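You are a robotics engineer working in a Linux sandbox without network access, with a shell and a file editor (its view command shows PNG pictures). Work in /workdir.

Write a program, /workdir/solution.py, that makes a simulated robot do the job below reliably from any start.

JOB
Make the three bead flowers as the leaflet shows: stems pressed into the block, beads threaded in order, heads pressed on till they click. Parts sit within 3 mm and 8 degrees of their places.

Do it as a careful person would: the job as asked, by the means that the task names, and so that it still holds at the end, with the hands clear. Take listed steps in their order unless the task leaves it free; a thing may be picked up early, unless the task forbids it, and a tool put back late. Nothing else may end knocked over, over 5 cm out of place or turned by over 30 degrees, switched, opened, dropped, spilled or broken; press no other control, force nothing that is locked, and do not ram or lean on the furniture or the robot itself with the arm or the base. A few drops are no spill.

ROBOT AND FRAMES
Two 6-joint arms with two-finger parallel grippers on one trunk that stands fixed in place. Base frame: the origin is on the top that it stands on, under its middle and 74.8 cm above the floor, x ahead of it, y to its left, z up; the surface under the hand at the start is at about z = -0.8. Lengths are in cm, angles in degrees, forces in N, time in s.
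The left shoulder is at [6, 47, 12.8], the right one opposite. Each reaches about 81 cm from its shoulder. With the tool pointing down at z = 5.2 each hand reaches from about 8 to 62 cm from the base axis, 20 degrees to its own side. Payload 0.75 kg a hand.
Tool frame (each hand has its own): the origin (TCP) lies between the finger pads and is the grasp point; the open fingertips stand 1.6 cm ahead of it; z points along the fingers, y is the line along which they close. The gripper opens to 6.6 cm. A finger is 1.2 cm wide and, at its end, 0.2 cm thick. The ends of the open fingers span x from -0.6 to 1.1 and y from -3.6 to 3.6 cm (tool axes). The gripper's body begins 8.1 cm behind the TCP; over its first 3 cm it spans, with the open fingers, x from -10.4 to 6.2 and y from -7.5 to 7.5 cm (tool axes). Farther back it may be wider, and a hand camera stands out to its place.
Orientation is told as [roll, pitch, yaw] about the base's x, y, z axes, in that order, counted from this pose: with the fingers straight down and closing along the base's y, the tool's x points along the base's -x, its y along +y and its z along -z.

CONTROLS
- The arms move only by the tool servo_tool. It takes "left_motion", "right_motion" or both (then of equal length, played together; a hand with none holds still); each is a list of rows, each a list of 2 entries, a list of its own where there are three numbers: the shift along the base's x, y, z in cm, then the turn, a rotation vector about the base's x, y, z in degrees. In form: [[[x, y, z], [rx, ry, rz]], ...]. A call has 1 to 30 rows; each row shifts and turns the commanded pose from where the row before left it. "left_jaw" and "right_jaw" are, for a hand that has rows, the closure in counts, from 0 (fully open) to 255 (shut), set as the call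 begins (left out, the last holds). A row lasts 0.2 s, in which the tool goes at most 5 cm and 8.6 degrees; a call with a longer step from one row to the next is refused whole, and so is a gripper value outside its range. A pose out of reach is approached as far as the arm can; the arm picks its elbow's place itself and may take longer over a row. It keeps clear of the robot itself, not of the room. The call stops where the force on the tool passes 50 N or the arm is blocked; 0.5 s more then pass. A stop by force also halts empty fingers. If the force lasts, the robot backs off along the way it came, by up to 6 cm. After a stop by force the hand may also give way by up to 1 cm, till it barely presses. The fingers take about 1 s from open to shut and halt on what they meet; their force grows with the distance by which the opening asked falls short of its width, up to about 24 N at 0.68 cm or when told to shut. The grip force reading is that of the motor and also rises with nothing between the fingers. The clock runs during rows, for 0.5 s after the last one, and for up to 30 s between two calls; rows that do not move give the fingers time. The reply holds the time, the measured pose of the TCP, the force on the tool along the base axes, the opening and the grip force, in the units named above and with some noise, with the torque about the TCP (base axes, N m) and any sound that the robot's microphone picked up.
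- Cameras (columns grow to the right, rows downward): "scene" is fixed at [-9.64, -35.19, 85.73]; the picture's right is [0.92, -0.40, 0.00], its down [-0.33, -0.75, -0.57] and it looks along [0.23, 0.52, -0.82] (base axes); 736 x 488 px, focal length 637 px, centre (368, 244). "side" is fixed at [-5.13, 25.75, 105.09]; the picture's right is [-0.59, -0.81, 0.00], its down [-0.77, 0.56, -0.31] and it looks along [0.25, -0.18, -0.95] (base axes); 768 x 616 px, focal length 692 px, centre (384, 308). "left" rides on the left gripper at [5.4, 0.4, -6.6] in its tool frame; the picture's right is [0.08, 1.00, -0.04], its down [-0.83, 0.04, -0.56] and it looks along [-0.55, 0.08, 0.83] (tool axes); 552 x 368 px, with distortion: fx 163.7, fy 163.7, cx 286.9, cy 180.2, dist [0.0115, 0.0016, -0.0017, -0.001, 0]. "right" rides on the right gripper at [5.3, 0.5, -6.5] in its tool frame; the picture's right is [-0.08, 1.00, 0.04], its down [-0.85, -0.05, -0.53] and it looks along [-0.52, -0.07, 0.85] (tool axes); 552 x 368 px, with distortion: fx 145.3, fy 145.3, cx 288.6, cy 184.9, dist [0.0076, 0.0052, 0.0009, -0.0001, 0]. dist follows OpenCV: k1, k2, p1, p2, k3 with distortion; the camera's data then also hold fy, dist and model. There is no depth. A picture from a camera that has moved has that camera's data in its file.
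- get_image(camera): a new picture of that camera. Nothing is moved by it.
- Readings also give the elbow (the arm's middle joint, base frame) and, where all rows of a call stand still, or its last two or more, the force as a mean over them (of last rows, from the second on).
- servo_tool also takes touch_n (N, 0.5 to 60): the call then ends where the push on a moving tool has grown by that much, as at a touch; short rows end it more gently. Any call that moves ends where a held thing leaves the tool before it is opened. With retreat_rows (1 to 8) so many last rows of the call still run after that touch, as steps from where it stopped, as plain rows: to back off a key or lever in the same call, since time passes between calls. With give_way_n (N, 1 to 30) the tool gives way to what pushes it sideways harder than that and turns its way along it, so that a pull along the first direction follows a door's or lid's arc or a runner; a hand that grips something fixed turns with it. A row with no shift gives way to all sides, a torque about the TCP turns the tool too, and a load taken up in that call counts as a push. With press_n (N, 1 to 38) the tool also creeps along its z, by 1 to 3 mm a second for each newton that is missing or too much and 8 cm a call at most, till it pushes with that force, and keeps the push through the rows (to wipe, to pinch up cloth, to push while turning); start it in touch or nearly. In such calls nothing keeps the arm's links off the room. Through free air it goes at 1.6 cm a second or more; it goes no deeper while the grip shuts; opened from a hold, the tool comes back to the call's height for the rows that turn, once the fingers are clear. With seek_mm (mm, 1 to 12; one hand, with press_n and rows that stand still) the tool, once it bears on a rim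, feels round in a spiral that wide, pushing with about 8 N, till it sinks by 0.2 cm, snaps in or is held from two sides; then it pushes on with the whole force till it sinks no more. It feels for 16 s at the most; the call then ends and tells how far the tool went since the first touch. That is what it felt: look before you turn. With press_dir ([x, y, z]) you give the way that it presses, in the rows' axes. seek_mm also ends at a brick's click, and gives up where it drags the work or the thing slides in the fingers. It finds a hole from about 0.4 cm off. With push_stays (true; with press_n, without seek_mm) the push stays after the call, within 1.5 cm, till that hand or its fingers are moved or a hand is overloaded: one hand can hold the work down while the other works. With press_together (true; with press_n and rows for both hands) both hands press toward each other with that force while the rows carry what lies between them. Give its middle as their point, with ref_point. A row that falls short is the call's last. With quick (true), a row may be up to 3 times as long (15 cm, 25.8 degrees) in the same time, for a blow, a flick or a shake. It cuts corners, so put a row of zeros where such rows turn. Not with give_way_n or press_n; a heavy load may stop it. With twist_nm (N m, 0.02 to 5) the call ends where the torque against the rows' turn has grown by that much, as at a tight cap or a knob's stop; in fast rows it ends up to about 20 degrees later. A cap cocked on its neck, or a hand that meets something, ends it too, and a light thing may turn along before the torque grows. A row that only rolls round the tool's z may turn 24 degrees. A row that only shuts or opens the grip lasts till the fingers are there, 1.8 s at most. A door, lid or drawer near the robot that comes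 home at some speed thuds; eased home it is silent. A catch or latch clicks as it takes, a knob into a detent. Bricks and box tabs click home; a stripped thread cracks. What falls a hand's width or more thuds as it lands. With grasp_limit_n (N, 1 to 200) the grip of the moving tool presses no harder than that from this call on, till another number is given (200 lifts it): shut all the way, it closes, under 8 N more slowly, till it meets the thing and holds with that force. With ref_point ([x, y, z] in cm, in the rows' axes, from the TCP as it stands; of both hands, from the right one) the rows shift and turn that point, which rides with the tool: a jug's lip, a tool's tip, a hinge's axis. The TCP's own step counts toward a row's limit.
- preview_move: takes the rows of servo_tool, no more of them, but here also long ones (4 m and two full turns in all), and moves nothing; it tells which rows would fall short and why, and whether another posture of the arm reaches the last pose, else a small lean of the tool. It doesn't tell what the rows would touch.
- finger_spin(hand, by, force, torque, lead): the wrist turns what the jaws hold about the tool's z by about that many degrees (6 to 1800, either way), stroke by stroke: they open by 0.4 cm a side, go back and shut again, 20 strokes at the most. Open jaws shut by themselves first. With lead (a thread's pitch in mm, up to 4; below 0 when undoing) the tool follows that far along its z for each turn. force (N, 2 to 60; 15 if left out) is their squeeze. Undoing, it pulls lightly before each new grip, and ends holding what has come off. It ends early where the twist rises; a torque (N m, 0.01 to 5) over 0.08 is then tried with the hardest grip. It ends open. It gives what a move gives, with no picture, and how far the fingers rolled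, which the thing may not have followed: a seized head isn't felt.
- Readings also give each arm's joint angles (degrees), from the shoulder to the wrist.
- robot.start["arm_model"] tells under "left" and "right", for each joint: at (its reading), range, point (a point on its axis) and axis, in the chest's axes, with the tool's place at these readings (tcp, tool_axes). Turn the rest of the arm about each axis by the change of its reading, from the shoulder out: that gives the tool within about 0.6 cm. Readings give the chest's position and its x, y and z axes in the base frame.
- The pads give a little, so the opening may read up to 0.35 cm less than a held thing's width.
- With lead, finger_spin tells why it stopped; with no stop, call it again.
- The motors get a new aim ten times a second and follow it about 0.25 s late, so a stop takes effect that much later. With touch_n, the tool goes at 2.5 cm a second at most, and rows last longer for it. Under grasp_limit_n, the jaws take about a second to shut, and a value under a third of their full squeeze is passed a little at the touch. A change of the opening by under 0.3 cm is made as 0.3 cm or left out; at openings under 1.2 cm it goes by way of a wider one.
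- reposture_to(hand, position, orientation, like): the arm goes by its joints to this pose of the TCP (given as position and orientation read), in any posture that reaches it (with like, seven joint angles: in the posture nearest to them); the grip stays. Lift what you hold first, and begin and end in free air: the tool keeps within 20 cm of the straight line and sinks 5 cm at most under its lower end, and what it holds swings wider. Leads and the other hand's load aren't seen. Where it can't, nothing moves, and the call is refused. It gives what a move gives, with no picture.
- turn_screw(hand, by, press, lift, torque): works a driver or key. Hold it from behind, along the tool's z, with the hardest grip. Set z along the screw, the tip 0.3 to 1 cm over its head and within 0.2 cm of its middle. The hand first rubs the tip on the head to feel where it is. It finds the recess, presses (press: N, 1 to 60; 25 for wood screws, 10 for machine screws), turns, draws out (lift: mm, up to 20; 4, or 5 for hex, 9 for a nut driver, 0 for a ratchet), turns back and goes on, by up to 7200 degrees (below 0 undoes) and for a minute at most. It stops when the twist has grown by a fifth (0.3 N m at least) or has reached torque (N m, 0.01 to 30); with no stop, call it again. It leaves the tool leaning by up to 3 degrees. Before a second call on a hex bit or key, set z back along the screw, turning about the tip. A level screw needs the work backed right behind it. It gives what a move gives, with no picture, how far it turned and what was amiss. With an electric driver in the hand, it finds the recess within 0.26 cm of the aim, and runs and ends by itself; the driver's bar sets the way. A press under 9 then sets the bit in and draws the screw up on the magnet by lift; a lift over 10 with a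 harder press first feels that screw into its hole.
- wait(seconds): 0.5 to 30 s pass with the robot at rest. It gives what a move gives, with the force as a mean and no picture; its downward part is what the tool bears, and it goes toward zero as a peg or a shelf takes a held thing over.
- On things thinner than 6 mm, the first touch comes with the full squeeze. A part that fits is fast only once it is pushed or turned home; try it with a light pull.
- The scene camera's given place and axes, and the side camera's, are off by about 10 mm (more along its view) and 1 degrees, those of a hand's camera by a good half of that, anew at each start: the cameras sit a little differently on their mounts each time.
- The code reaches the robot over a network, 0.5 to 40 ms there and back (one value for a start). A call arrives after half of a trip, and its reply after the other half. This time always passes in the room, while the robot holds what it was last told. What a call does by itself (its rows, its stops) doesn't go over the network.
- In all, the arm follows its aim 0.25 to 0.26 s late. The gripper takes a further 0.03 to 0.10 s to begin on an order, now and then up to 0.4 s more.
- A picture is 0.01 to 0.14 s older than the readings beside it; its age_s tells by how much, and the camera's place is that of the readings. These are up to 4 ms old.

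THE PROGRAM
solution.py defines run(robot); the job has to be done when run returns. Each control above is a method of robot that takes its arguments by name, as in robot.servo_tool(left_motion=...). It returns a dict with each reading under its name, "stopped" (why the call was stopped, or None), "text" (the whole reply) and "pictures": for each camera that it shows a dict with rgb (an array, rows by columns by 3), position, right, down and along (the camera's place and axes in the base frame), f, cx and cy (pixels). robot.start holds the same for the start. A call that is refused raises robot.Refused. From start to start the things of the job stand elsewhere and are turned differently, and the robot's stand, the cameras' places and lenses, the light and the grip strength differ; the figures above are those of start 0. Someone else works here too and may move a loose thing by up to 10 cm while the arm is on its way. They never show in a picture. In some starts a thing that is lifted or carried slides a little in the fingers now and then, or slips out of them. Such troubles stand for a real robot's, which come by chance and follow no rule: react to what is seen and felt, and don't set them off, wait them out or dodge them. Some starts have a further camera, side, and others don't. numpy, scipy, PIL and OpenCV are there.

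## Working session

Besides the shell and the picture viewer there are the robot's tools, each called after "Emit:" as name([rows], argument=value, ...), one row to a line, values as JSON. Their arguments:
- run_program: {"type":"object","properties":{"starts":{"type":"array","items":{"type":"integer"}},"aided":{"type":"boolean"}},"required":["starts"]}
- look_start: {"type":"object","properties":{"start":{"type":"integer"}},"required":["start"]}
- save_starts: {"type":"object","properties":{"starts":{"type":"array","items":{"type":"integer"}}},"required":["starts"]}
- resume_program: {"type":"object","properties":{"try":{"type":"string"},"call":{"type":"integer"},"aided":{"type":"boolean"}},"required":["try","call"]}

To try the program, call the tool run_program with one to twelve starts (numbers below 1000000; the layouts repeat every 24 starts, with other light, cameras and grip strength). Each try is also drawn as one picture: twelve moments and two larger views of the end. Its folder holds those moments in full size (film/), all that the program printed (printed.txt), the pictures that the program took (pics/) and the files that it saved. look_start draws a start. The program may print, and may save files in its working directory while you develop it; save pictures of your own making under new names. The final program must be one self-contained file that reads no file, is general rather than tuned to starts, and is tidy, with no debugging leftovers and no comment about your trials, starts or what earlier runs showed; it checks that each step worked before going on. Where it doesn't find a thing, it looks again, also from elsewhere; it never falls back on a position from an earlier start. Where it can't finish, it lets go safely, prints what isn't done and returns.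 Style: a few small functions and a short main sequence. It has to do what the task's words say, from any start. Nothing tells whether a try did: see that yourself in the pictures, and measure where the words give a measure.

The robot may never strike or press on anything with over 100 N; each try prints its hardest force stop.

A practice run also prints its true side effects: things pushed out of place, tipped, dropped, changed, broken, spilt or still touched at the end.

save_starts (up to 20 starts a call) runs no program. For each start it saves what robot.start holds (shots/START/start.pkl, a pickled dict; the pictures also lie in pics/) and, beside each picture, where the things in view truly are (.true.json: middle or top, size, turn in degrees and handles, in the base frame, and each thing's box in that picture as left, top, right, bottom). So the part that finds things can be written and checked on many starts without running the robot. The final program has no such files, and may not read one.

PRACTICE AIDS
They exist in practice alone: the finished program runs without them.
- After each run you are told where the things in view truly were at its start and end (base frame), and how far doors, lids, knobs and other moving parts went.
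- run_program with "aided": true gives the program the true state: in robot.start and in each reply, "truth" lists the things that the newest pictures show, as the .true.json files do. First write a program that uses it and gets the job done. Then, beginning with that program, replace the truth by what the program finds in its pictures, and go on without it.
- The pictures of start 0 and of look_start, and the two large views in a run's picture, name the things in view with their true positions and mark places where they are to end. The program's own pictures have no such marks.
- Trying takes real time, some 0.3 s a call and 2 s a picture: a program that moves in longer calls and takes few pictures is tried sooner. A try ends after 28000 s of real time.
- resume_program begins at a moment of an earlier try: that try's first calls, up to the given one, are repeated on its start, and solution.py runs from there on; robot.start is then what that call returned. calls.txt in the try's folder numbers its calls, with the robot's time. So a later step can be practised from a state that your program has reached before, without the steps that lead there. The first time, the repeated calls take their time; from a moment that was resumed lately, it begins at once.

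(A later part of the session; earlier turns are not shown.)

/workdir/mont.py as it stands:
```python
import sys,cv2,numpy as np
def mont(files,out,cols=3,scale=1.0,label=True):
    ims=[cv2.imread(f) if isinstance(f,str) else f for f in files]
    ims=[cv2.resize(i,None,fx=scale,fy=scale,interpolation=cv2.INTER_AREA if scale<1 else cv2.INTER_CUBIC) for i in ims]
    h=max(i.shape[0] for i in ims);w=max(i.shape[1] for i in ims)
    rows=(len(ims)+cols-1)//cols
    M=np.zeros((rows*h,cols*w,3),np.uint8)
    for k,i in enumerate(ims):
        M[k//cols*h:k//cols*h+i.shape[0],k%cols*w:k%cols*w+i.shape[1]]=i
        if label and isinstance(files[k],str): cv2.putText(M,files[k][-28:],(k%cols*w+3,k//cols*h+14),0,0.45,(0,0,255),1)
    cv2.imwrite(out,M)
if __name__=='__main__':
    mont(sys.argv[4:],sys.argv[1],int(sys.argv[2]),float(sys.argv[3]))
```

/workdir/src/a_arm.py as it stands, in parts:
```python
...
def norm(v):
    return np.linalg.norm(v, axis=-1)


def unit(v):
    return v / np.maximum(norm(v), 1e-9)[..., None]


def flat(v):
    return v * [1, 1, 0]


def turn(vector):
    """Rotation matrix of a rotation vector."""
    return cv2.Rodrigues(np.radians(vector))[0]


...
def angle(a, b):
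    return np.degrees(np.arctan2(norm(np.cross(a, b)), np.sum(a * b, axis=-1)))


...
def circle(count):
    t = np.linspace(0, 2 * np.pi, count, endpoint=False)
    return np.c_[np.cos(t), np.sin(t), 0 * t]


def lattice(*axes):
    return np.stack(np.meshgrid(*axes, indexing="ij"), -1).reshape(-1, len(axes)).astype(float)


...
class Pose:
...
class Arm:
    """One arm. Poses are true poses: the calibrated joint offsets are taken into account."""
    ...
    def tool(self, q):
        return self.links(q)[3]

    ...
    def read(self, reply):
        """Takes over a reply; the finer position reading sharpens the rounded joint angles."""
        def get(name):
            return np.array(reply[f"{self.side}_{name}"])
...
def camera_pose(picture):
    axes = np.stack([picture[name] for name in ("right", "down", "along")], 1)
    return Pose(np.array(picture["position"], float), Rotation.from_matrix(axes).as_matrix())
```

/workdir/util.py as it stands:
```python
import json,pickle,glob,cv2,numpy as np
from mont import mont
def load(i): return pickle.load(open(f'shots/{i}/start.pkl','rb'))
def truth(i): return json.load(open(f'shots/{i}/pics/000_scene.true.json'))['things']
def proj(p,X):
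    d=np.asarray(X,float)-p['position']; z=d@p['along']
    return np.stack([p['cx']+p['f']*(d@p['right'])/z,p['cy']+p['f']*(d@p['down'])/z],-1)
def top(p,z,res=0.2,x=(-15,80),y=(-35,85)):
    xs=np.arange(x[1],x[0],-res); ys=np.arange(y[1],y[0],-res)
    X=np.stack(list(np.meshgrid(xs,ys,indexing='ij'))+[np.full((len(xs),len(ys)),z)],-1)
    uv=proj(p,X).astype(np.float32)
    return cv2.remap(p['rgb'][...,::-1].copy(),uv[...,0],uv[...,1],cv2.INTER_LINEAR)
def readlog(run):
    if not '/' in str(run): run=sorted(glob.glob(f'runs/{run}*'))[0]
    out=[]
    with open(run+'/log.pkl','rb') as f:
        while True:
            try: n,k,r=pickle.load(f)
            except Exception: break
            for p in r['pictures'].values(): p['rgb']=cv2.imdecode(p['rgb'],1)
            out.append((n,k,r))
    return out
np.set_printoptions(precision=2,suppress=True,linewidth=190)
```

View /workdir/tmp/a.png

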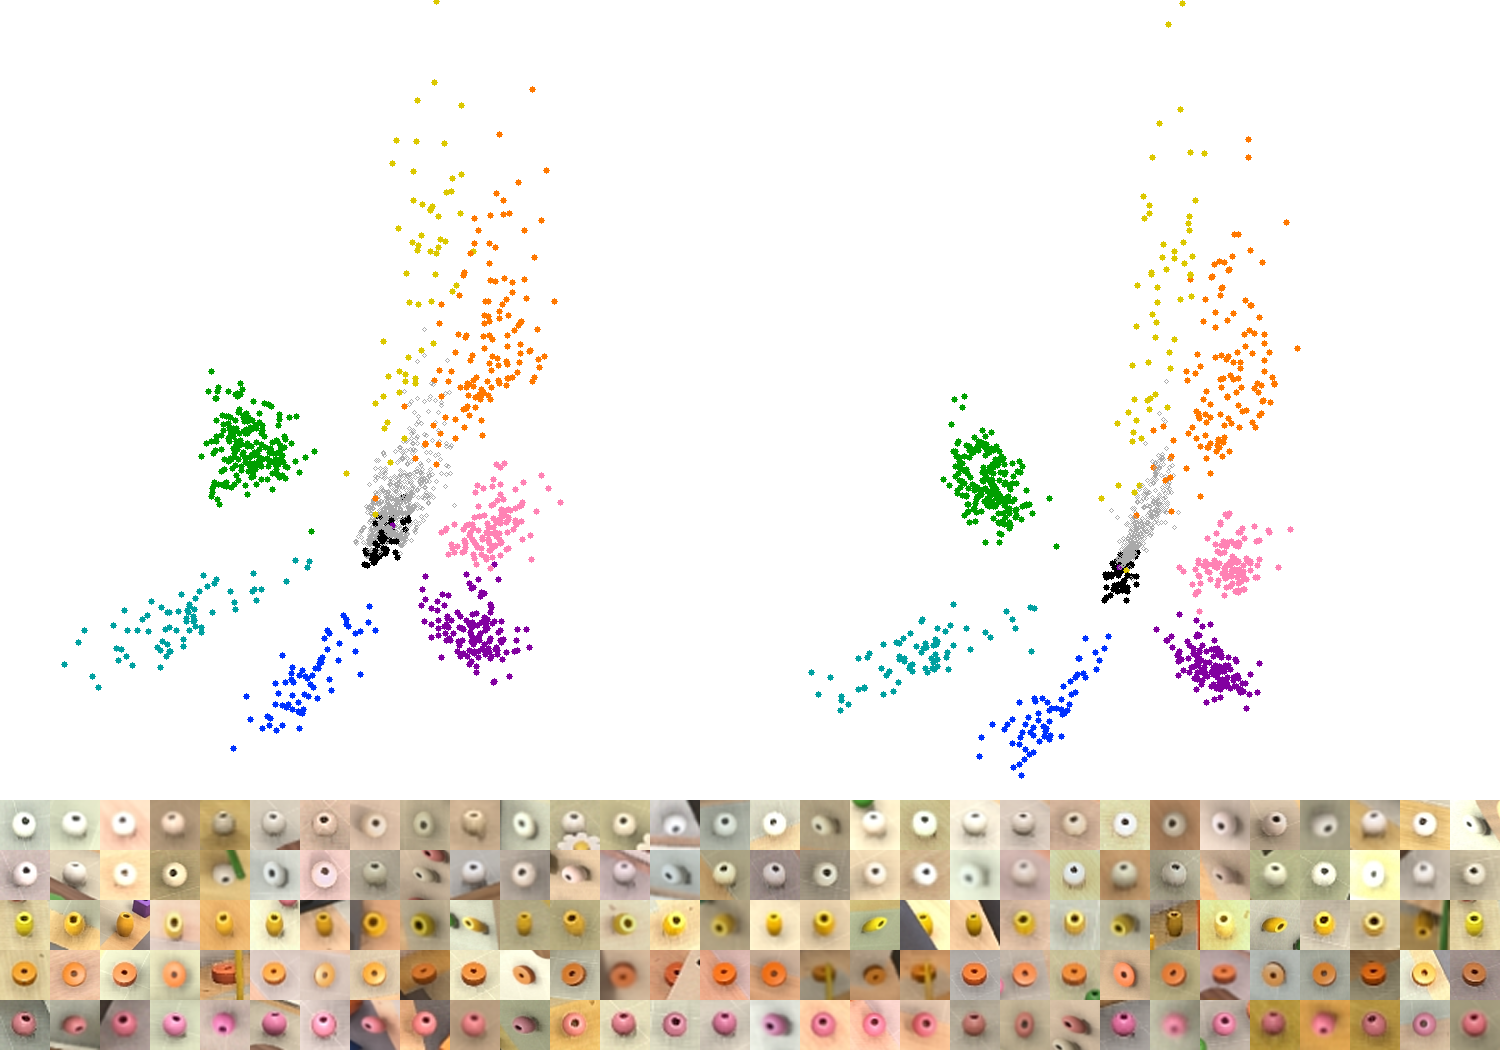

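```bash
cd /workdir
cat > src/b_view.py <<'E'


# ---------------------------------------------------------------- pictures

CHROMA_AXES = unit(np.array([[1, -1, 0], [1, 1, -2]])).T.astype(np.float32)
# Hue, usual saturation and hue tolerance in log-chroma space.
COLOURS = {"green": (147, 0.42, 45), "teal": (-152, 0.5, 35), "blue": (-112, 0.5, 35), "purple": (-55, 0.38, 38),
           "pink": (-2, 0.26, 45), "red": (30, 0.95, 30), "orange": (61, 0.75, 30), "yellow": (85, 0.9, 26)}


class View:
    """A picture and the place that it was taken from."""

    def __init__(self, picture, arm=None, cast=np.zeros(2)):
        self.rgb, self.arm, self.cast = picture["rgb"], arm, cast
        self.size = np.array(self.rgb.shape[1::-1])
        self.focal = np.array([picture["f"], picture.get("fy", picture["f"])])
        self.middle = np.array([picture["cx"], picture["cy"]]) - 0.5
        self.dist = np.array(picture.get("dist", np.zeros(5)))
        self.pose, self.hidden = camera_pose(picture), np.zeros(self.rgb.shape[:2], np.uint8)
        if arm:
            self.q, self.gap = arm.q, arm.gap
            self.follow_arm()

    def follow_arm(self):
        """Places a hand camera by its arm's calibration and masks the fingers."""
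        self.tool = self.arm.tool(self.q + self.arm.offsets)
        self.pose = self.tool * self.arm.mount
        self.hidden[:] = 0
        for piece in finger_pieces(self.gap):
            self.hide(self.tool(piece))

    def hide(self, points):
        pixels = np.clip(self.project(points, bend=False), -2000, 3000).astype(np.float32)
        cv2.fillConvexPoly(self.hidden, np.round(8 * cv2.convexHull(pixels)).astype(np.int32), 1, shift=3)

    @property
    def logs(self):
        return np.log(cv2.GaussianBlur(self.rgb.astype(np.float32), (0, 0), 0.6) + 8)

    @property
    def light(self):
        return self.logs.mean(2)

    @property
    def chroma(self):
        return self.logs @ CHROMA_AXES - self.cast.astype(np.float32)

    def project(self, points, bend=True):
        local = (np.asarray(points) - self.pose.p) @ self.pose.R
        xy = local[..., :2] / np.maximum(local[..., 2:], 0.2)
        if bend:
            k1, k2, p1, p2 = self.dist[:4]
            x, y = np.clip(xy[..., 0], -3, 3), np.clip(xy[..., 1], -3, 3)
            r2 = np.minimum(x * x + y * y, 1.1 * np.sum((self.size / 2 / self.focal) ** 2))
            skew = np.stack([2 * p1 * x * y + p2 * (r2 + 2 * x * x), p1 * (r2 + 2 * y * y) + 2 * p2 * x * y], -1)
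            xy = xy * (1 + k1 * r2 + k2 * r2 * r2)[..., None] + skew
        return xy * self.focal + self.middle

    def local_rays(self, pixels):
        matrix = np.r_[np.c_[np.diag(self.focal), self.middle], [Z]]
        xy = cv2.undistortPoints(np.array(pixels, float).reshape(-1, 1, 2), matrix, self.dist)[:, 0]
        return unit(np.c_[xy, np.ones(len(xy))])

    def shows(self, pixels):
        return sample(self.hidden, pixels, outside=1) == 0

    def zoom(self, points):
        """Pixels for each cm at these points."""
        return self.focal[0] / norm(points - self.pose.p)


def sample(image, pixels, outside=0):
    """Interpolated image values at an array of pixel positions."""
    shape = pixels.shape[:-1]
    where = pixels.astype(np.float32).reshape(-1, shape[-1] if shape else 1, 2)
    values = cv2.remap(image, where, None, cv2.INTER_LINEAR, borderValue=outside)
    return values.reshape(shape + image.shape[2:])


def likeness(chroma, colour):
    """How well chroma values match a colour: 0 is not at all, 1 is fully."""
    if colour == "white":
        return np.clip(1.4 - norm(chroma - np.float32([0, -0.03])) / 0.16, 0, 1)
    hue, saturation, tolerance = COLOURS[colour]
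    along, across = np.moveaxis(chroma @ turn(Z * hue)[:2, :2].astype(np.float32), -1, 0)
    off = np.degrees(np.arctan2(across, along)) / tolerance
    return np.clip(along / saturation, 0, 1.2) * np.clip(1 - off**2, 0, 1)


# ---------------------------------------------------------------- fitting outlines

@dataclass
class Outline:
    """A convex piece of a thing, whose outline shows as an edge. A hole has no colour and faces one way."""
    points: np.ndarray
    colour: str = None
    faces: np.ndarray = None


def trace(view, pose, piece):
    """Evenly spaced points of a piece's outline in a view, with their pixels and outward normals."""
    pixels = view.project(pose(piece.points)).astype(np.float32)
    loop = cv2.convexHull(pixels, returnPoints=False)[:, 0]
    loop = np.r_[loop, loop[0]]
    steps = np.diff(pixels[loop], axis=0)
    way = np.r_[0, np.cumsum(norm(steps))]
    spots = np.linspace(0, way[-1], int(np.clip(way[-1] / 2, 14, 160)), endpoint=False)
    points = np.stack([np.interp(spots, way, column) for column in piece.points[loop].T], 1)
    along = unit(steps[np.clip(np.searchsorted(way, spots, "right") - 1, 0, len(steps) - 1)])
    return points, view.project(pose(points)), along[:, ::-1] * [1, -1]


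def edges(view, pixels, normals, colour, reach):
    """Distance along each normal to the likeliest edge of a piece, and that edge's strength from 0 to 1."""
    steps = np.arange(-round(2 * reach) - 6, round(2 * reach) + 7) / 2
    lines = pixels[:, None] + normals[:, None] * steps[:, None]
    rgb = view.rgb.astype(np.float32)
    beside = normals[:, None, ::-1] * [0.8, -0.8]
    profile = sum(sample(rgb, lines + k * beside) for k in (-1, 0, 1)) / 3
    slope = ndimage.gaussian_filter1d(profile, 1.3, axis=1, order=1)
    steep = np.hypot(slope.mean(2), 1.5 * norm(slope @ CHROMA_AXES))
    logs = np.log(ndimage.uniform_filter1d(profile, 3, axis=1) + 8)
    inner, outer = np.roll(logs, 3, 1), np.roll(logs, -3, 1)
    rise = (outer - inner).mean(2)
    if colour is None:
        strength = rise
    else:
        inside, outside = (likeness(side @ CHROMA_AXES - view.cast, colour) for side in (inner, outer))
        strength = np.maximum(inside - outside, 0) + inside * (1.5 if colour == "white" else 0.7) * abs(rise)
    peak = (steep >= np.roll(steep, 1, 1)) & (steep > np.roll(steep, -1, 1)) & (abs(steps) <= reach)
    strength = np.tanh(np.maximum(strength, 0) / 0.4) * peak * view.shows(lines)
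    rows, best = np.arange(len(pixels)), np.argmax(strength * np.exp(-(steps / reach) ** 2), 1)
    a, b, c = steep[rows, best - 1], steep[rows, best], steep[rows, best + 1]
    return steps[best] + np.clip(0.25 * (a - c) / np.minimum(a - 2 * b + c, -1e-6), -0.3, 0.3), strength[rows, best]


def fit(views, model, spread, reach=0.5):
    """Fits outlines to the edges in some views.

    model(x, view) lists (pose, outline) pairs for the unknowns x, which are expected within spread of zero.
    Returns x and the share of the visible outline that lies on an edge.
    """
    spread = np.array(spread, float)
    x, support = np.zeros(len(spread)), 0.0
    for shrink in (1, 1, 0.7, 0.5, 0.3, 0.2, 0.1, 0.1):
        slopes, misses, strengths, reaches = [], [], [], []
        for view in views:
            nudged = [model(x + nudge, view) for nudge in np.diag(0.01 * spread)]
            for index, (pose, piece) in enumerate(model(x, view)):
                middle = pose(piece.points.mean(0))
                if piece.faces is not None and angle(pose.R @ piece.faces, view.pose.p - middle) > 72:
                    continue
                points, pixels, normals = trace(view, pose, piece)
                seen = view.shows(pixels + normals)
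                if seen.sum() < 5:
                    continue
                points, pixels, normals = points[seen], pixels[seen], normals[seen]
                span = max(1.5, shrink * reach * view.zoom(middle))
                miss, strength = edges(view, pixels, normals, piece.colour, span)
                slopes.append(np.stack([100 * np.sum((view.project(other[index][0](points)) - pixels) * normals, 1)
                                        for other in nudged], 1))
                misses.append(miss), strengths.append(strength), reaches.append(np.full(len(miss), span))
        if not slopes:
            return x, 0.0
        slopes, misses, strengths, reaches = map(np.concatenate, (slopes, misses, strengths, reaches))
        step, weights = np.zeros(len(x)), strengths / reaches
        for _ in range(4):
            step = np.linalg.lstsq(np.r_[slopes * weights[:, None], np.eye(len(x))],
                                   np.r_[misses * weights, -x / spread], rcond=None)[0]
            weights = strengths / reaches / np.sqrt(1 + (4 * (misses - slopes @ step) / reaches) ** 2)
        x = x + step * spread
        support = np.mean((abs(misses - slopes @ step) < 0.9) * np.minimum(2 * strengths, 1))
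    return x, support


def finger_pieces(gap):
    """Convex pieces of both fingers in the tool frame."""
    sections = [(1.6, -0.6, 0.6, 0.2), (-1.5, -1.9, 1.35, 1.7), (-3.6, -2.7, 2.1, 2.6), (-6.8, -2.4, 2.1, 2.6)]
    return [np.array([[x, side * (gap / 2 + y), z] for z, low, high, thick in pair for x in (low, high) for y in (0, thick)])
            for side in (-1, 1) for pair in zip(sections, sections[1:])]


def lathe(profile, count=24):
    """Points of a solid of revolution with the given (radius, height) profile."""
    return np.concatenate([radius * circle(count) + height * Z for radius, height in profile])
E
cat > exp/old.py <<'E'
import sys;sys.path.insert(0,'.')
from util import *
exec(open('src/a_arm.py').read()+open('src/b_view.py').read())
CAL={2:[0.569, 0.322, 0.025, -1.17, -0.503, -0.548, 1.169, 0.058, -1.033, 0.017, -0.756, -0.0],12:[-2.304, -0.214, 0.505, 5.886, -0.202, 1.908, -0.235, 0.084, 0.308, -0.256, 0.073, -0.0]}
def oldviews(n):
    class Rb: start=load(n)
    A=Arm(Rb,'left');x=np.array(CAL[n]);A.offsets=x[:6];A.mount=Pose(A.mount.p+x[6:9],turn(x[9:])@A.mount.R);V=[]
    for e in pickle.load(open(f'runs/004_start{n}/log.pkl','rb')):
        if e['kind']=='pic' and e['cam']=='left': A.read(e['r']);V.append(View(e['pic'],A))
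    g=lattice(np.arange(22,44),np.arange(0,40),[-.5]);c=np.median(np.concatenate([sample(v.chroma,v.project(g))[v.shows(v.project(g))] for v in V]),0)
    for v in V:v.cast=c
    return A,V,truth(n)
def draw(v,items,c,half=2.5,size=200):
    u=v.project(c);h=half*v.zoom(c)*1.3;k=size/2/h
    im=cv2.warpAffine(v.rgb[...,::-1].copy(),np.array([[k,0,size/2-k*u[0]],[0,k,size/2-k*u[1]]]),(size,size),flags=cv2.INTER_CUBIC)
    for pose,piece in items:
        for p in trace(v,pose,piece)[1]: cv2.circle(im,tuple(np.round(((p-u)*k+size/2)*8).astype(int)),7,(0,0,255) if v.shows(p) else (255,0,0),-1,16,3)
    return im
E
cat > exp/shape1.py <<'E'
exec(open('exp/old.py').read())
ims=[]
for n in (2,12):
    A,V,T=oldviews(n);s=T[0]['size'][0]/22;z0=T[0]['foot_top_z'][0];print('scale',s,T[13]['size'][2]/s,T[15]['size'][2]/s,np.array(T[14]['size'])/s,np.array(T[0]['size'])/s,V[0].cast)
    near=lambda c,k=14:sorted([v for v in V if v.shows(v.project(c+2.5*circle(8))).all() and angle(v.pose.p-c,Z)<55],key=lambda v:norm(v.pose.p-c))[:k]
    for k,col,R,H,r in ((1,'green',1.25,1.05,.68),(12,'green',1.25,1.05,.68),(10,'pink',1.25,1.05,.68),(8,'white',1.25,1.05,.68),(2,'orange',1.5,.6,1.499),(6,'yellow',1,1.3,.7),(9,'teal',1,1.3,.7)):
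        c=np.array(T[k]['centre']);vs=near(c)
        if len(vs)<3: continue
        body=Outline(lathe([(np.sqrt(R*R-(R*R-r*r)*t*t),H*t) for t in np.linspace(-1,1,9)]),col);hole=Outline(.45*circle(24),None,Z)
        m=lambda x,v:[(Pose(c+x[:3],s*np.diag([1+x[3],1+x[3],1+x[4]])),body),(Pose(c+x[:3]+Z*s*(H+x[5]),s*(1+x[6])*np.eye(3)),hole)]
        x,sup=fit(vs,m,[.5,.5,.5,.1,.1,.3,.3]);print(col,len(vs),x[:3],'R %.3f H %.3f holez %.3f holer %.3f'%(R*(1+x[3]),H*(1+x[4]),H+x[5],.45*(1+x[6])),'%.2f'%sup);ims.append(draw(vs[0],m(x,0),c))
    d=turn(Z*T[0]['yaw'])@X
    for k,col in ((-1,'yellow'),(0,'green'),(1,'orange')):
        c=flat(np.array(T[0]['centre']))+d*k*6.5*s+Z*(z0+3.2*s);vs=near(c);ring=Outline(1.8*circle(32),col);hole=Outline(.35*circle(24),None,Z)
        m=lambda x,v:[(Pose(c+x[:3],s*(1+x[3])*np.eye(3)),ring),(Pose(c+x[:3]+Z*x[4],s*(1+x[5])*np.eye(3)),hole)]
        x,sup=fit(vs,m,[.5,.5,.5,.1,.3,.3],.8);print(col,c+x[:3],x[:3],1.8*(1+x[3]),x[4],.35*(1+x[5]),sup);ims.append(draw(vs[0],m(x,0),c))
    v=V[5];im=v.rgb[...,::-1].copy();im[cv2.morphologyEx(v.hidden,cv2.MORPH_GRADIENT,np.ones((2,2)))>0]=(0,0,255);cv2.imwrite(f'tmp/f{n}.png',im)
mont(ims,'tmp/a.png',9);mont(['tmp/f2.png','tmp/f12.png'],'tmp/b.png',2,1.5)
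E
python3 exp/shape1.py
```

```text
scale 1.0363636363636364 9.070175438596491 13.701754385964911 [4.54 4.54 2.89] [22.    8.01  3.18] [0.08 0.1 ]
green 7 [ 0.06  0.03 -0.35] R 1.172 H 0.975 holez 1.067 holer 0.449 0.89
pink 14 [-0.04  0.12 -0.11] R 1.186 H 1.047 holez 0.946 holer 0.358 0.98
white 14 [-0.05  0.09  0.27] R 1.088 H 0.796 holez 0.585 holer 0.329 0.87
orange 14 [-0.04  0.07 -0.13] R 1.455 H 0.522 holez 0.485 holer 0.351 0.91
yellow 14 [-0.02  0.11 -0.02] R 0.958 H 1.324 holez 1.165 holer 0.340 0.91
teal 3 [-0.04  0.16  0.06] R 0.966 H 1.329 holez 1.208 holer 0.357 0.71
yellow [29.24  0.25  2.81] [-0.09 -0.43 -0.11] 1.8081283826300885 -0.020264974091897495 0.3957161917186639 0.93515664
green [29.76  7.5   2.8 ] [-0.04  0.1  -0.12] 1.7998315394415532 -0.04617866255686108 0.368000561107673 0.9323985
orange [30.26 14.78  2.78] [-0.01  0.66 -0.13] 1.8062827758041753 0.013346361615102071 0.4039195218491828 0.943125
scale 1.059090909090909 9.064377682403434 13.69098712446352 [4.53 4.53 2.93] [22.    8.03  3.21] [0.07 0.23]
green 14 [ 0.08 -0.14 -0.18] R 1.159 H 0.946 holez 0.916 holer 0.356 0.86
green 14 [ 0.03 -0.25  0.1 ] R 1.160 H 0.949 holez 0.883 holer 0.347 0.87
pink 8 [-0.06 -0.18 -0.1 ] R 1.183 H 1.027 holez 0.966 holer 0.340 0.86
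white 13 [ 0.11 -0.13 -0.35] R 1.203 H 1.058 holez 0.992 holer 0.336 0.72
orange 14 [ 0.08 -0.1  -0.18] R 1.442 H 0.539 holez 0.527 holer 0.355 0.86
yellow 9 [ 0.11 -0.14 -0.15] R 0.941 H 1.325 holez 1.169 holer 0.319 0.91
teal 13 [ 0.09 -0.09 -0.17] R 0.933 H 1.325 holez 1.190 holer 0.331 0.86
yellow [30.27 30.44  2.35] [ 0.03  0.4  -0.14] 1.8205757128226323 0.0029745480421628037 0.37680371017854536 0.83743167
green [29.37 22.99  2.36] [-0.03 -0.21 -0.13] 1.7985821945914744 -0.0023673632902882955 0.39809255650041203 0.8274098
orange [28.5  15.63  2.36] [-0.06 -0.74 -0.13] 1.8106782200365095 0.014565904682642608 0.39851176698487994 0.66321075
```

View /workdir/tmp/a.png

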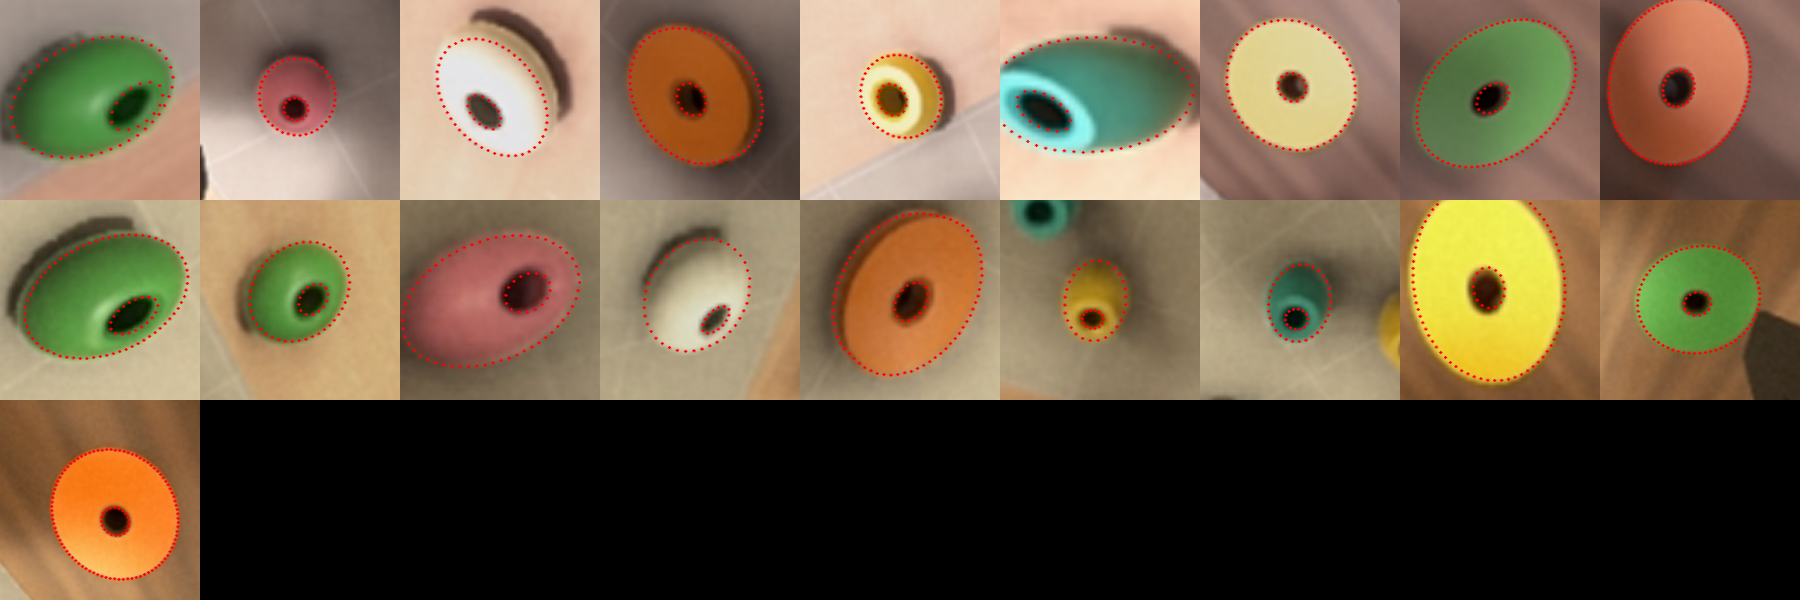

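View /workdir/tmp/b.png

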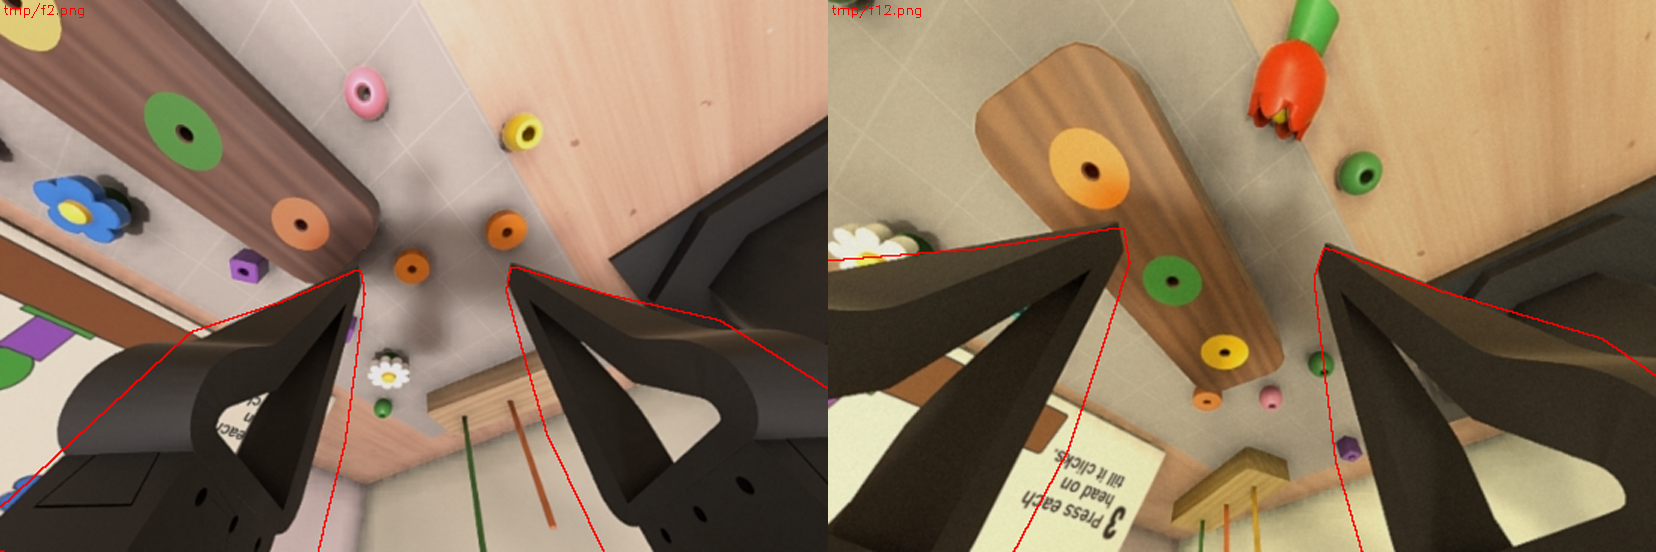

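```bash
cd /workdir && ls -la . src exp runs && cat src/a_arm.py
```

```text
.:
total 64
drwxr-xr-x  9 agent agent  4096 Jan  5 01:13 .
drwxr-xr-x 22 root  root   4096 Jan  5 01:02 ..
drwxr-xr-x  2 agent agent  4096 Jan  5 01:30 exp
-rw-r--r--  1 agent agent   751 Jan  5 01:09 mont.py
drwxr-xr-x  2 agent agent  4096 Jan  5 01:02 pics
drwxr-xr-x  9 agent agent  4096 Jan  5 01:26 runs
drwxr-xr-x 26 agent agent  4096 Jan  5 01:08 shots
-rw-r--r--  1 agent agent 13943 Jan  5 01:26 solution.py
drwxr-xr-x  2 agent agent  4096 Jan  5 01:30 src
drwxr-xr-x  3 agent agent  4096 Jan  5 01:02 start0
drwxr-xr-x  2 agent agent  4096 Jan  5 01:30 tmp
-rw-r--r--  1 agent agent  1112 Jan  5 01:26 util.py

exp:
total 48
drwxr-xr-x 2 agent agent 4096 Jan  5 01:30 .
drwxr-xr-x 9 agent agent 4096 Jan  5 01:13 ..
-rw-r--r-- 1 agent agent 3995 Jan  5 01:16 ba.py
-rw-r--r-- 1 agent agent 2936 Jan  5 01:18 base.py
-rw-r--r-- 1 agent agent 5333 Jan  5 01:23 cal.py
-rw-r--r-- 1 agent agent 1357 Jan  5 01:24 dev.py
-rw-r--r-- 1 agent agent  580 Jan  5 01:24 e_common.py
-rw-r--r-- 1 agent agent 3377 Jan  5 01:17 fit.py
-rw-r--r-- 1 agent agent 1239 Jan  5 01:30 old.py
-rw-r--r-- 1 agent agent 1840 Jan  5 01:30 shape1.py
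-rw-r--r-- 1 agent agent 1071 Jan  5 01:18 stiff.py

runs:
total 36
drwxr-xr-x 9 agent agent 4096 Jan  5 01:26 .
drwxr-xr-x 9 agent agent 4096 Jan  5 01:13 ..
drwxr-xr-x 4 agent agent 4096 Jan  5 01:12 003_start0
drwxr-xr-x 4 agent agent 4096 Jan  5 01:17 004_start12
drwxr-xr-x 4 agent agent 4096 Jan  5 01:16 004_start2
drwxr-xr-x 4 agent agent 4096 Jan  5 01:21 005_start26
drwxr-xr-x 4 agent agent 4096 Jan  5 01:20 005_start36
drwxr-xr-x 4 agent agent 4096 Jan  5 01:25 006_start2
drwxr-xr-x 4 agent agent 4096 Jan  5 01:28 007_start2

src:
total 32
drwxr-xr-x 2 agent agent 4096 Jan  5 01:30 .
drwxr-xr-x 9 agent agent 4096 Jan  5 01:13 ..
-rw-r--r-- 1 agent agent 9172 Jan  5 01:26 a_arm.py
-rw-r--r-- 1 agent agent 9230 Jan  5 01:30 b_view.py
"""Builds the three bead flowers. Lengths are in cm, angles in degrees, forces in N."""
import itertools
from dataclasses import dataclass, field, replace

import cv2
import numpy as np
from scipy import ndimage
from scipy.optimize import least_squares, linear_sum_assignment
from scipy.spatial import ConvexHull
from scipy.spatial.transform import Rotation

X, Y, Z = np.eye(3)
DOWN = np.diag([-1.0, 1.0, -1.0])


class Failed(Exception):
    """A step did not work out."""


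# ---------------------------------------------------------------- geometry

def norm(v):
    return np.linalg.norm(v, axis=-1)


def unit(v):
    return v / np.maximum(norm(v), 1e-9)[..., None]


def flat(v):
    return v * [1, 1, 0]


def turn(vector):
    """Rotation matrix of a rotation vector."""
    return cv2.Rodrigues(np.radians(vector))[0]


def turn_between(start, end):
    return Rotation.from_matrix(end @ start.T).as_rotvec(degrees=True)


def angle(a, b):
    return np.degrees(np.arctan2(norm(np.cross(a, b)), np.sum(a * b, axis=-1)))


def swing(a, b):
    """The smallest rotation that takes direction a to direction b."""
    return turn(unit(np.cross(a, b)) * angle(a, b))


def heading(v):
    return np.degrees(np.arctan2(v[1], v[0]))


def wrap(degrees, period=360):
    return (degrees + period / 2) % period - period / 2


def circle(count):
    t = np.linspace(0, 2 * np.pi, count, endpoint=False)
    return np.c_[np.cos(t), np.sin(t), 0 * t]


def lattice(*axes):
    return np.stack(np.meshgrid(*axes, indexing="ij"), -1).reshape(-1, len(axes)).astype(float)


@dataclass
class Pose:
    p: np.ndarray
    R: np.ndarray = field(default_factory=lambda: np.eye(3))

    def __call__(self, points):
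        return self.p + np.asarray(points) @ self.R.T

    def __mul__(self, other):
        return Pose(self(other.p), self.R @ other.R)

    def __add__(self, shift):
        return Pose(self.p + shift, self.R)

    @property
    def inv(self):
        return Pose(-self.p @ self.R, self.R.T)

    @property
    def axis(self):
        return self.R[:, 2]

    def towards(self, other, share):
        return Pose(self.p + share * (other.p - self.p), turn(share * turn_between(self.R, other.R)) @ self.R)


# ---------------------------------------------------------------- arms

UPPER_ARM, FOREARM, HAND = np.array([5.955, 0, 30]), 30.0, 19.98
FULL_GAP, FINGERTIP = 6.6, 1.6
JOINTS = [0, 1, 3, 4, 5, 6]


class Arm:
    """One arm. Poses are true poses: the calibrated joint offsets are taken into account."""

    def __init__(self, robot, side):
        model = robot.start["arm_model"][side]
        self.robot, self.side = robot, side
        self.sign = model["axis"][0][2]
        self.shoulder = np.add(model["point"][1], robot.start["chest position"])
        self.limits = np.array(model["range"])[JOINTS]
        self.offsets, self.lead, self.sounds = np.zeros(6), np.zeros(6), ""
        self.read(robot.start)
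        self.aim = self.q.copy()
        self.mount = self.pose.inv * camera_pose(robot.start["pictures"][side])

    def links(self, q):
        """Frames at the shoulder, the elbow, the wrist and the TCP."""
        upper = Pose(self.shoulder, turn(Z * self.sign * q[0]) @ turn(Y * q[1]))
        fore = upper * Pose(UPPER_ARM, turn(Y * q[2]))
        wrist = fore * Pose(Z * FOREARM, turn(Z * self.sign * q[3]) @ turn(Y * q[4]))
        return upper, fore, wrist, wrist * Pose(Z * HAND, turn(Z * self.sign * q[5]))

    def tool(self, q):
        return self.links(q)[3]

    def jacobian(self, q):
        """Shift and turn of the tool for one degree of each joint."""
        upper, fore, wrist, tool = self.links(q)
        axes = np.array([self.sign * Z, upper.R[:, 1], fore.R[:, 1],
                         self.sign * fore.axis, wrist.R[:, 1], self.sign * tool.axis])
        levers = tool.p - np.array([upper.p, upper.p, fore.p, wrist.p, wrist.p, wrist.p])
        return np.c_[np.radians(np.cross(axes, levers)), axes].T

    def joints_for(self, pose, spare=1.0):
        """Joint angles for a tool pose, or None where it is out of reach."""
        reach = pose.p - HAND * pose.axis - self.shoulder
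        span, upper = norm(reach), norm(UPPER_ARM)
        if not 8 < span < upper + FOREARM - 0.5 - 0.1 * spare:
            return None
        lean = angle(reach, Z) - np.degrees(np.arccos((span**2 + upper**2 - FOREARM**2) / (2 * span * upper)))
        fore = angle(reach, Z) + np.degrees(np.arccos((span**2 + FOREARM**2 - upper**2) / (2 * span * FOREARM)))
        lean -= angle(UPPER_ARM, Z)
        w = (turn(Z * heading(reach)) @ turn(Y * fore)).T @ pose.R
        q = np.array([self.sign * heading(reach), lean, fore - lean, self.sign * heading(w[:, 2]),
                      angle(w[:, 2], Z), self.sign * heading([-w[2, 0], w[2, 1]])])
        inside = np.all((q - self.offsets > self.limits[:, 0] + spare) & (q - self.offsets < self.limits[:, 1] - spare))
        return q if inside and q[4] > 8 + spare and abs(q[3]) < 110 else None

    @property
    def joints(self):
        return self.q + self.offsets

    @property
    def pose(self):
        return self.tool(self.joints)

    def read(self, reply):
        """Takes over a reply; the finer position reading sharpens the rounded joint angles."""
        def get(name):
            return np.array(reply[f"{self.side}_{name}"])
        q = get("joint angles")[JOINTS]
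        rough, weights = self.tool(q), np.repeat([6.0, 1.0], 3)
        told = Rotation.from_euler("xyz", get("orientation"), degrees=True).as_matrix() @ DOWN
        miss = np.r_[get("position") - rough.p, turn_between(rough.R, told)]
        self.q = q + np.linalg.lstsq(np.r_[self.jacobian(q) * weights[:, None], np.eye(6)],
                                     np.r_[miss * weights, np.zeros(6)], rcond=None)[0]
        self.gap, self.force = float(get("finger_gap")), get("ft_force")

    def play(self, path, gap=None, **options):
        """Sends the joints along a path, one entry for each row."""
        if gap is not None:
            options[f"{self.side}_jaw"] = int(np.clip(255 * (1 - gap / FULL_GAP), 0, 255))
        for first in range(0, len(path), 30):
            aims = [self.aim] + [q - self.offsets + self.lead for q in path[first:first + 30]]
            poses = [self.tool(q) for q in aims]
            rows = [[(b.p - a.p).tolist(), turn_between(a.R, b.R).tolist()] for a, b in zip(poses, poses[1:])]
            reply = self.robot.servo_tool(**{f"{self.side}_motion": rows}, **options)
            self.read(reply)
            self.aim = aims[-1]
            if reply["stopped"]:
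                self.aim, self.lead = self.q.copy(), np.zeros(6)
                raise Failed(f"the {self.side} arm was stopped: {reply['stopped']}")

    @property
    def goal(self):
        return self.aim + self.offsets - self.lead

    def grip(self, gap, rows=3, **options):
        self.play([self.goal] * rows, gap, **options)

    def line(self, pose, step=3.0, **options):
        """Moves the tool straight to a pose."""
        start = self.tool(self.goal)
        count = int(max(norm(pose.p - start.p), norm(turn_between(start.R, pose.R)) / 2) / step) + 1
        path = [self.joints_for(start.towards(pose, (i + 1) / count), 0) for i in range(count)]
        if any(q is None for q in path):
            raise Failed(f"out of the {self.side} arm's reach")
        self.play(path, **options)

    def joint_path(self, start, end):
        poses = [self.tool(q) for q in np.linspace(start, end, 9)]
        rows = max(max(norm(b.p - a.p) / 4, norm(turn_between(a.R, b.R)) / 7.5) for a, b in zip(poses, poses[1:]))
        return list(np.linspace(start, end, int(8 * rows) + 2)[1:])

    def sweep(self, pose, **options):
        """Moves to a pose by turning all joints evenly."""
        self.play(self.joint_path(self.goal, self.joints_for(pose, 0)), **options)

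    def settle(self, pose, point=np.zeros(3), within=0.06, rise=0.12, tries=6):
        """Brings a point of the tool exactly to its place.

        The joints stick over small steps, so each correction backs off and repeats the same short stroke.
        """
        end = self.joints_for(pose, 0)
        back = self.joints_for(pose + -0.7 * pose.axis, 0)
        if end is None or back is None:
            raise Failed(f"out of the {self.side} arm's reach")
        back[3] += 1.0
        for left in range(tries, -1, -1):
            self.play([back, back, (back + end) / 2, end])
            miss = pose(point) - self.pose(point)
            along = miss @ pose.axis
            say('     miss',miss,self.joints-end-self.lead) #DEV
            if norm(miss - along * pose.axis) < within and abs(along) < rise or not left:
                return
            jacobian = self.jacobian(self.joints)
            moves = jacobian[:3] + np.cross(np.radians(jacobian[3:].T), pose.R @ point).T
            self.lead[2:5] += np.clip(np.linalg.solve(moves[:, 2:5], miss) * (1 if left == tries else 0.7), -2, 2)


def camera_pose(picture):
    axes = np.stack([picture[name] for name in ("right", "down", "along")], 1)
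    return Pose(np.array(picture["position"], float), Rotation.from_matrix(axes).as_matrix())
```

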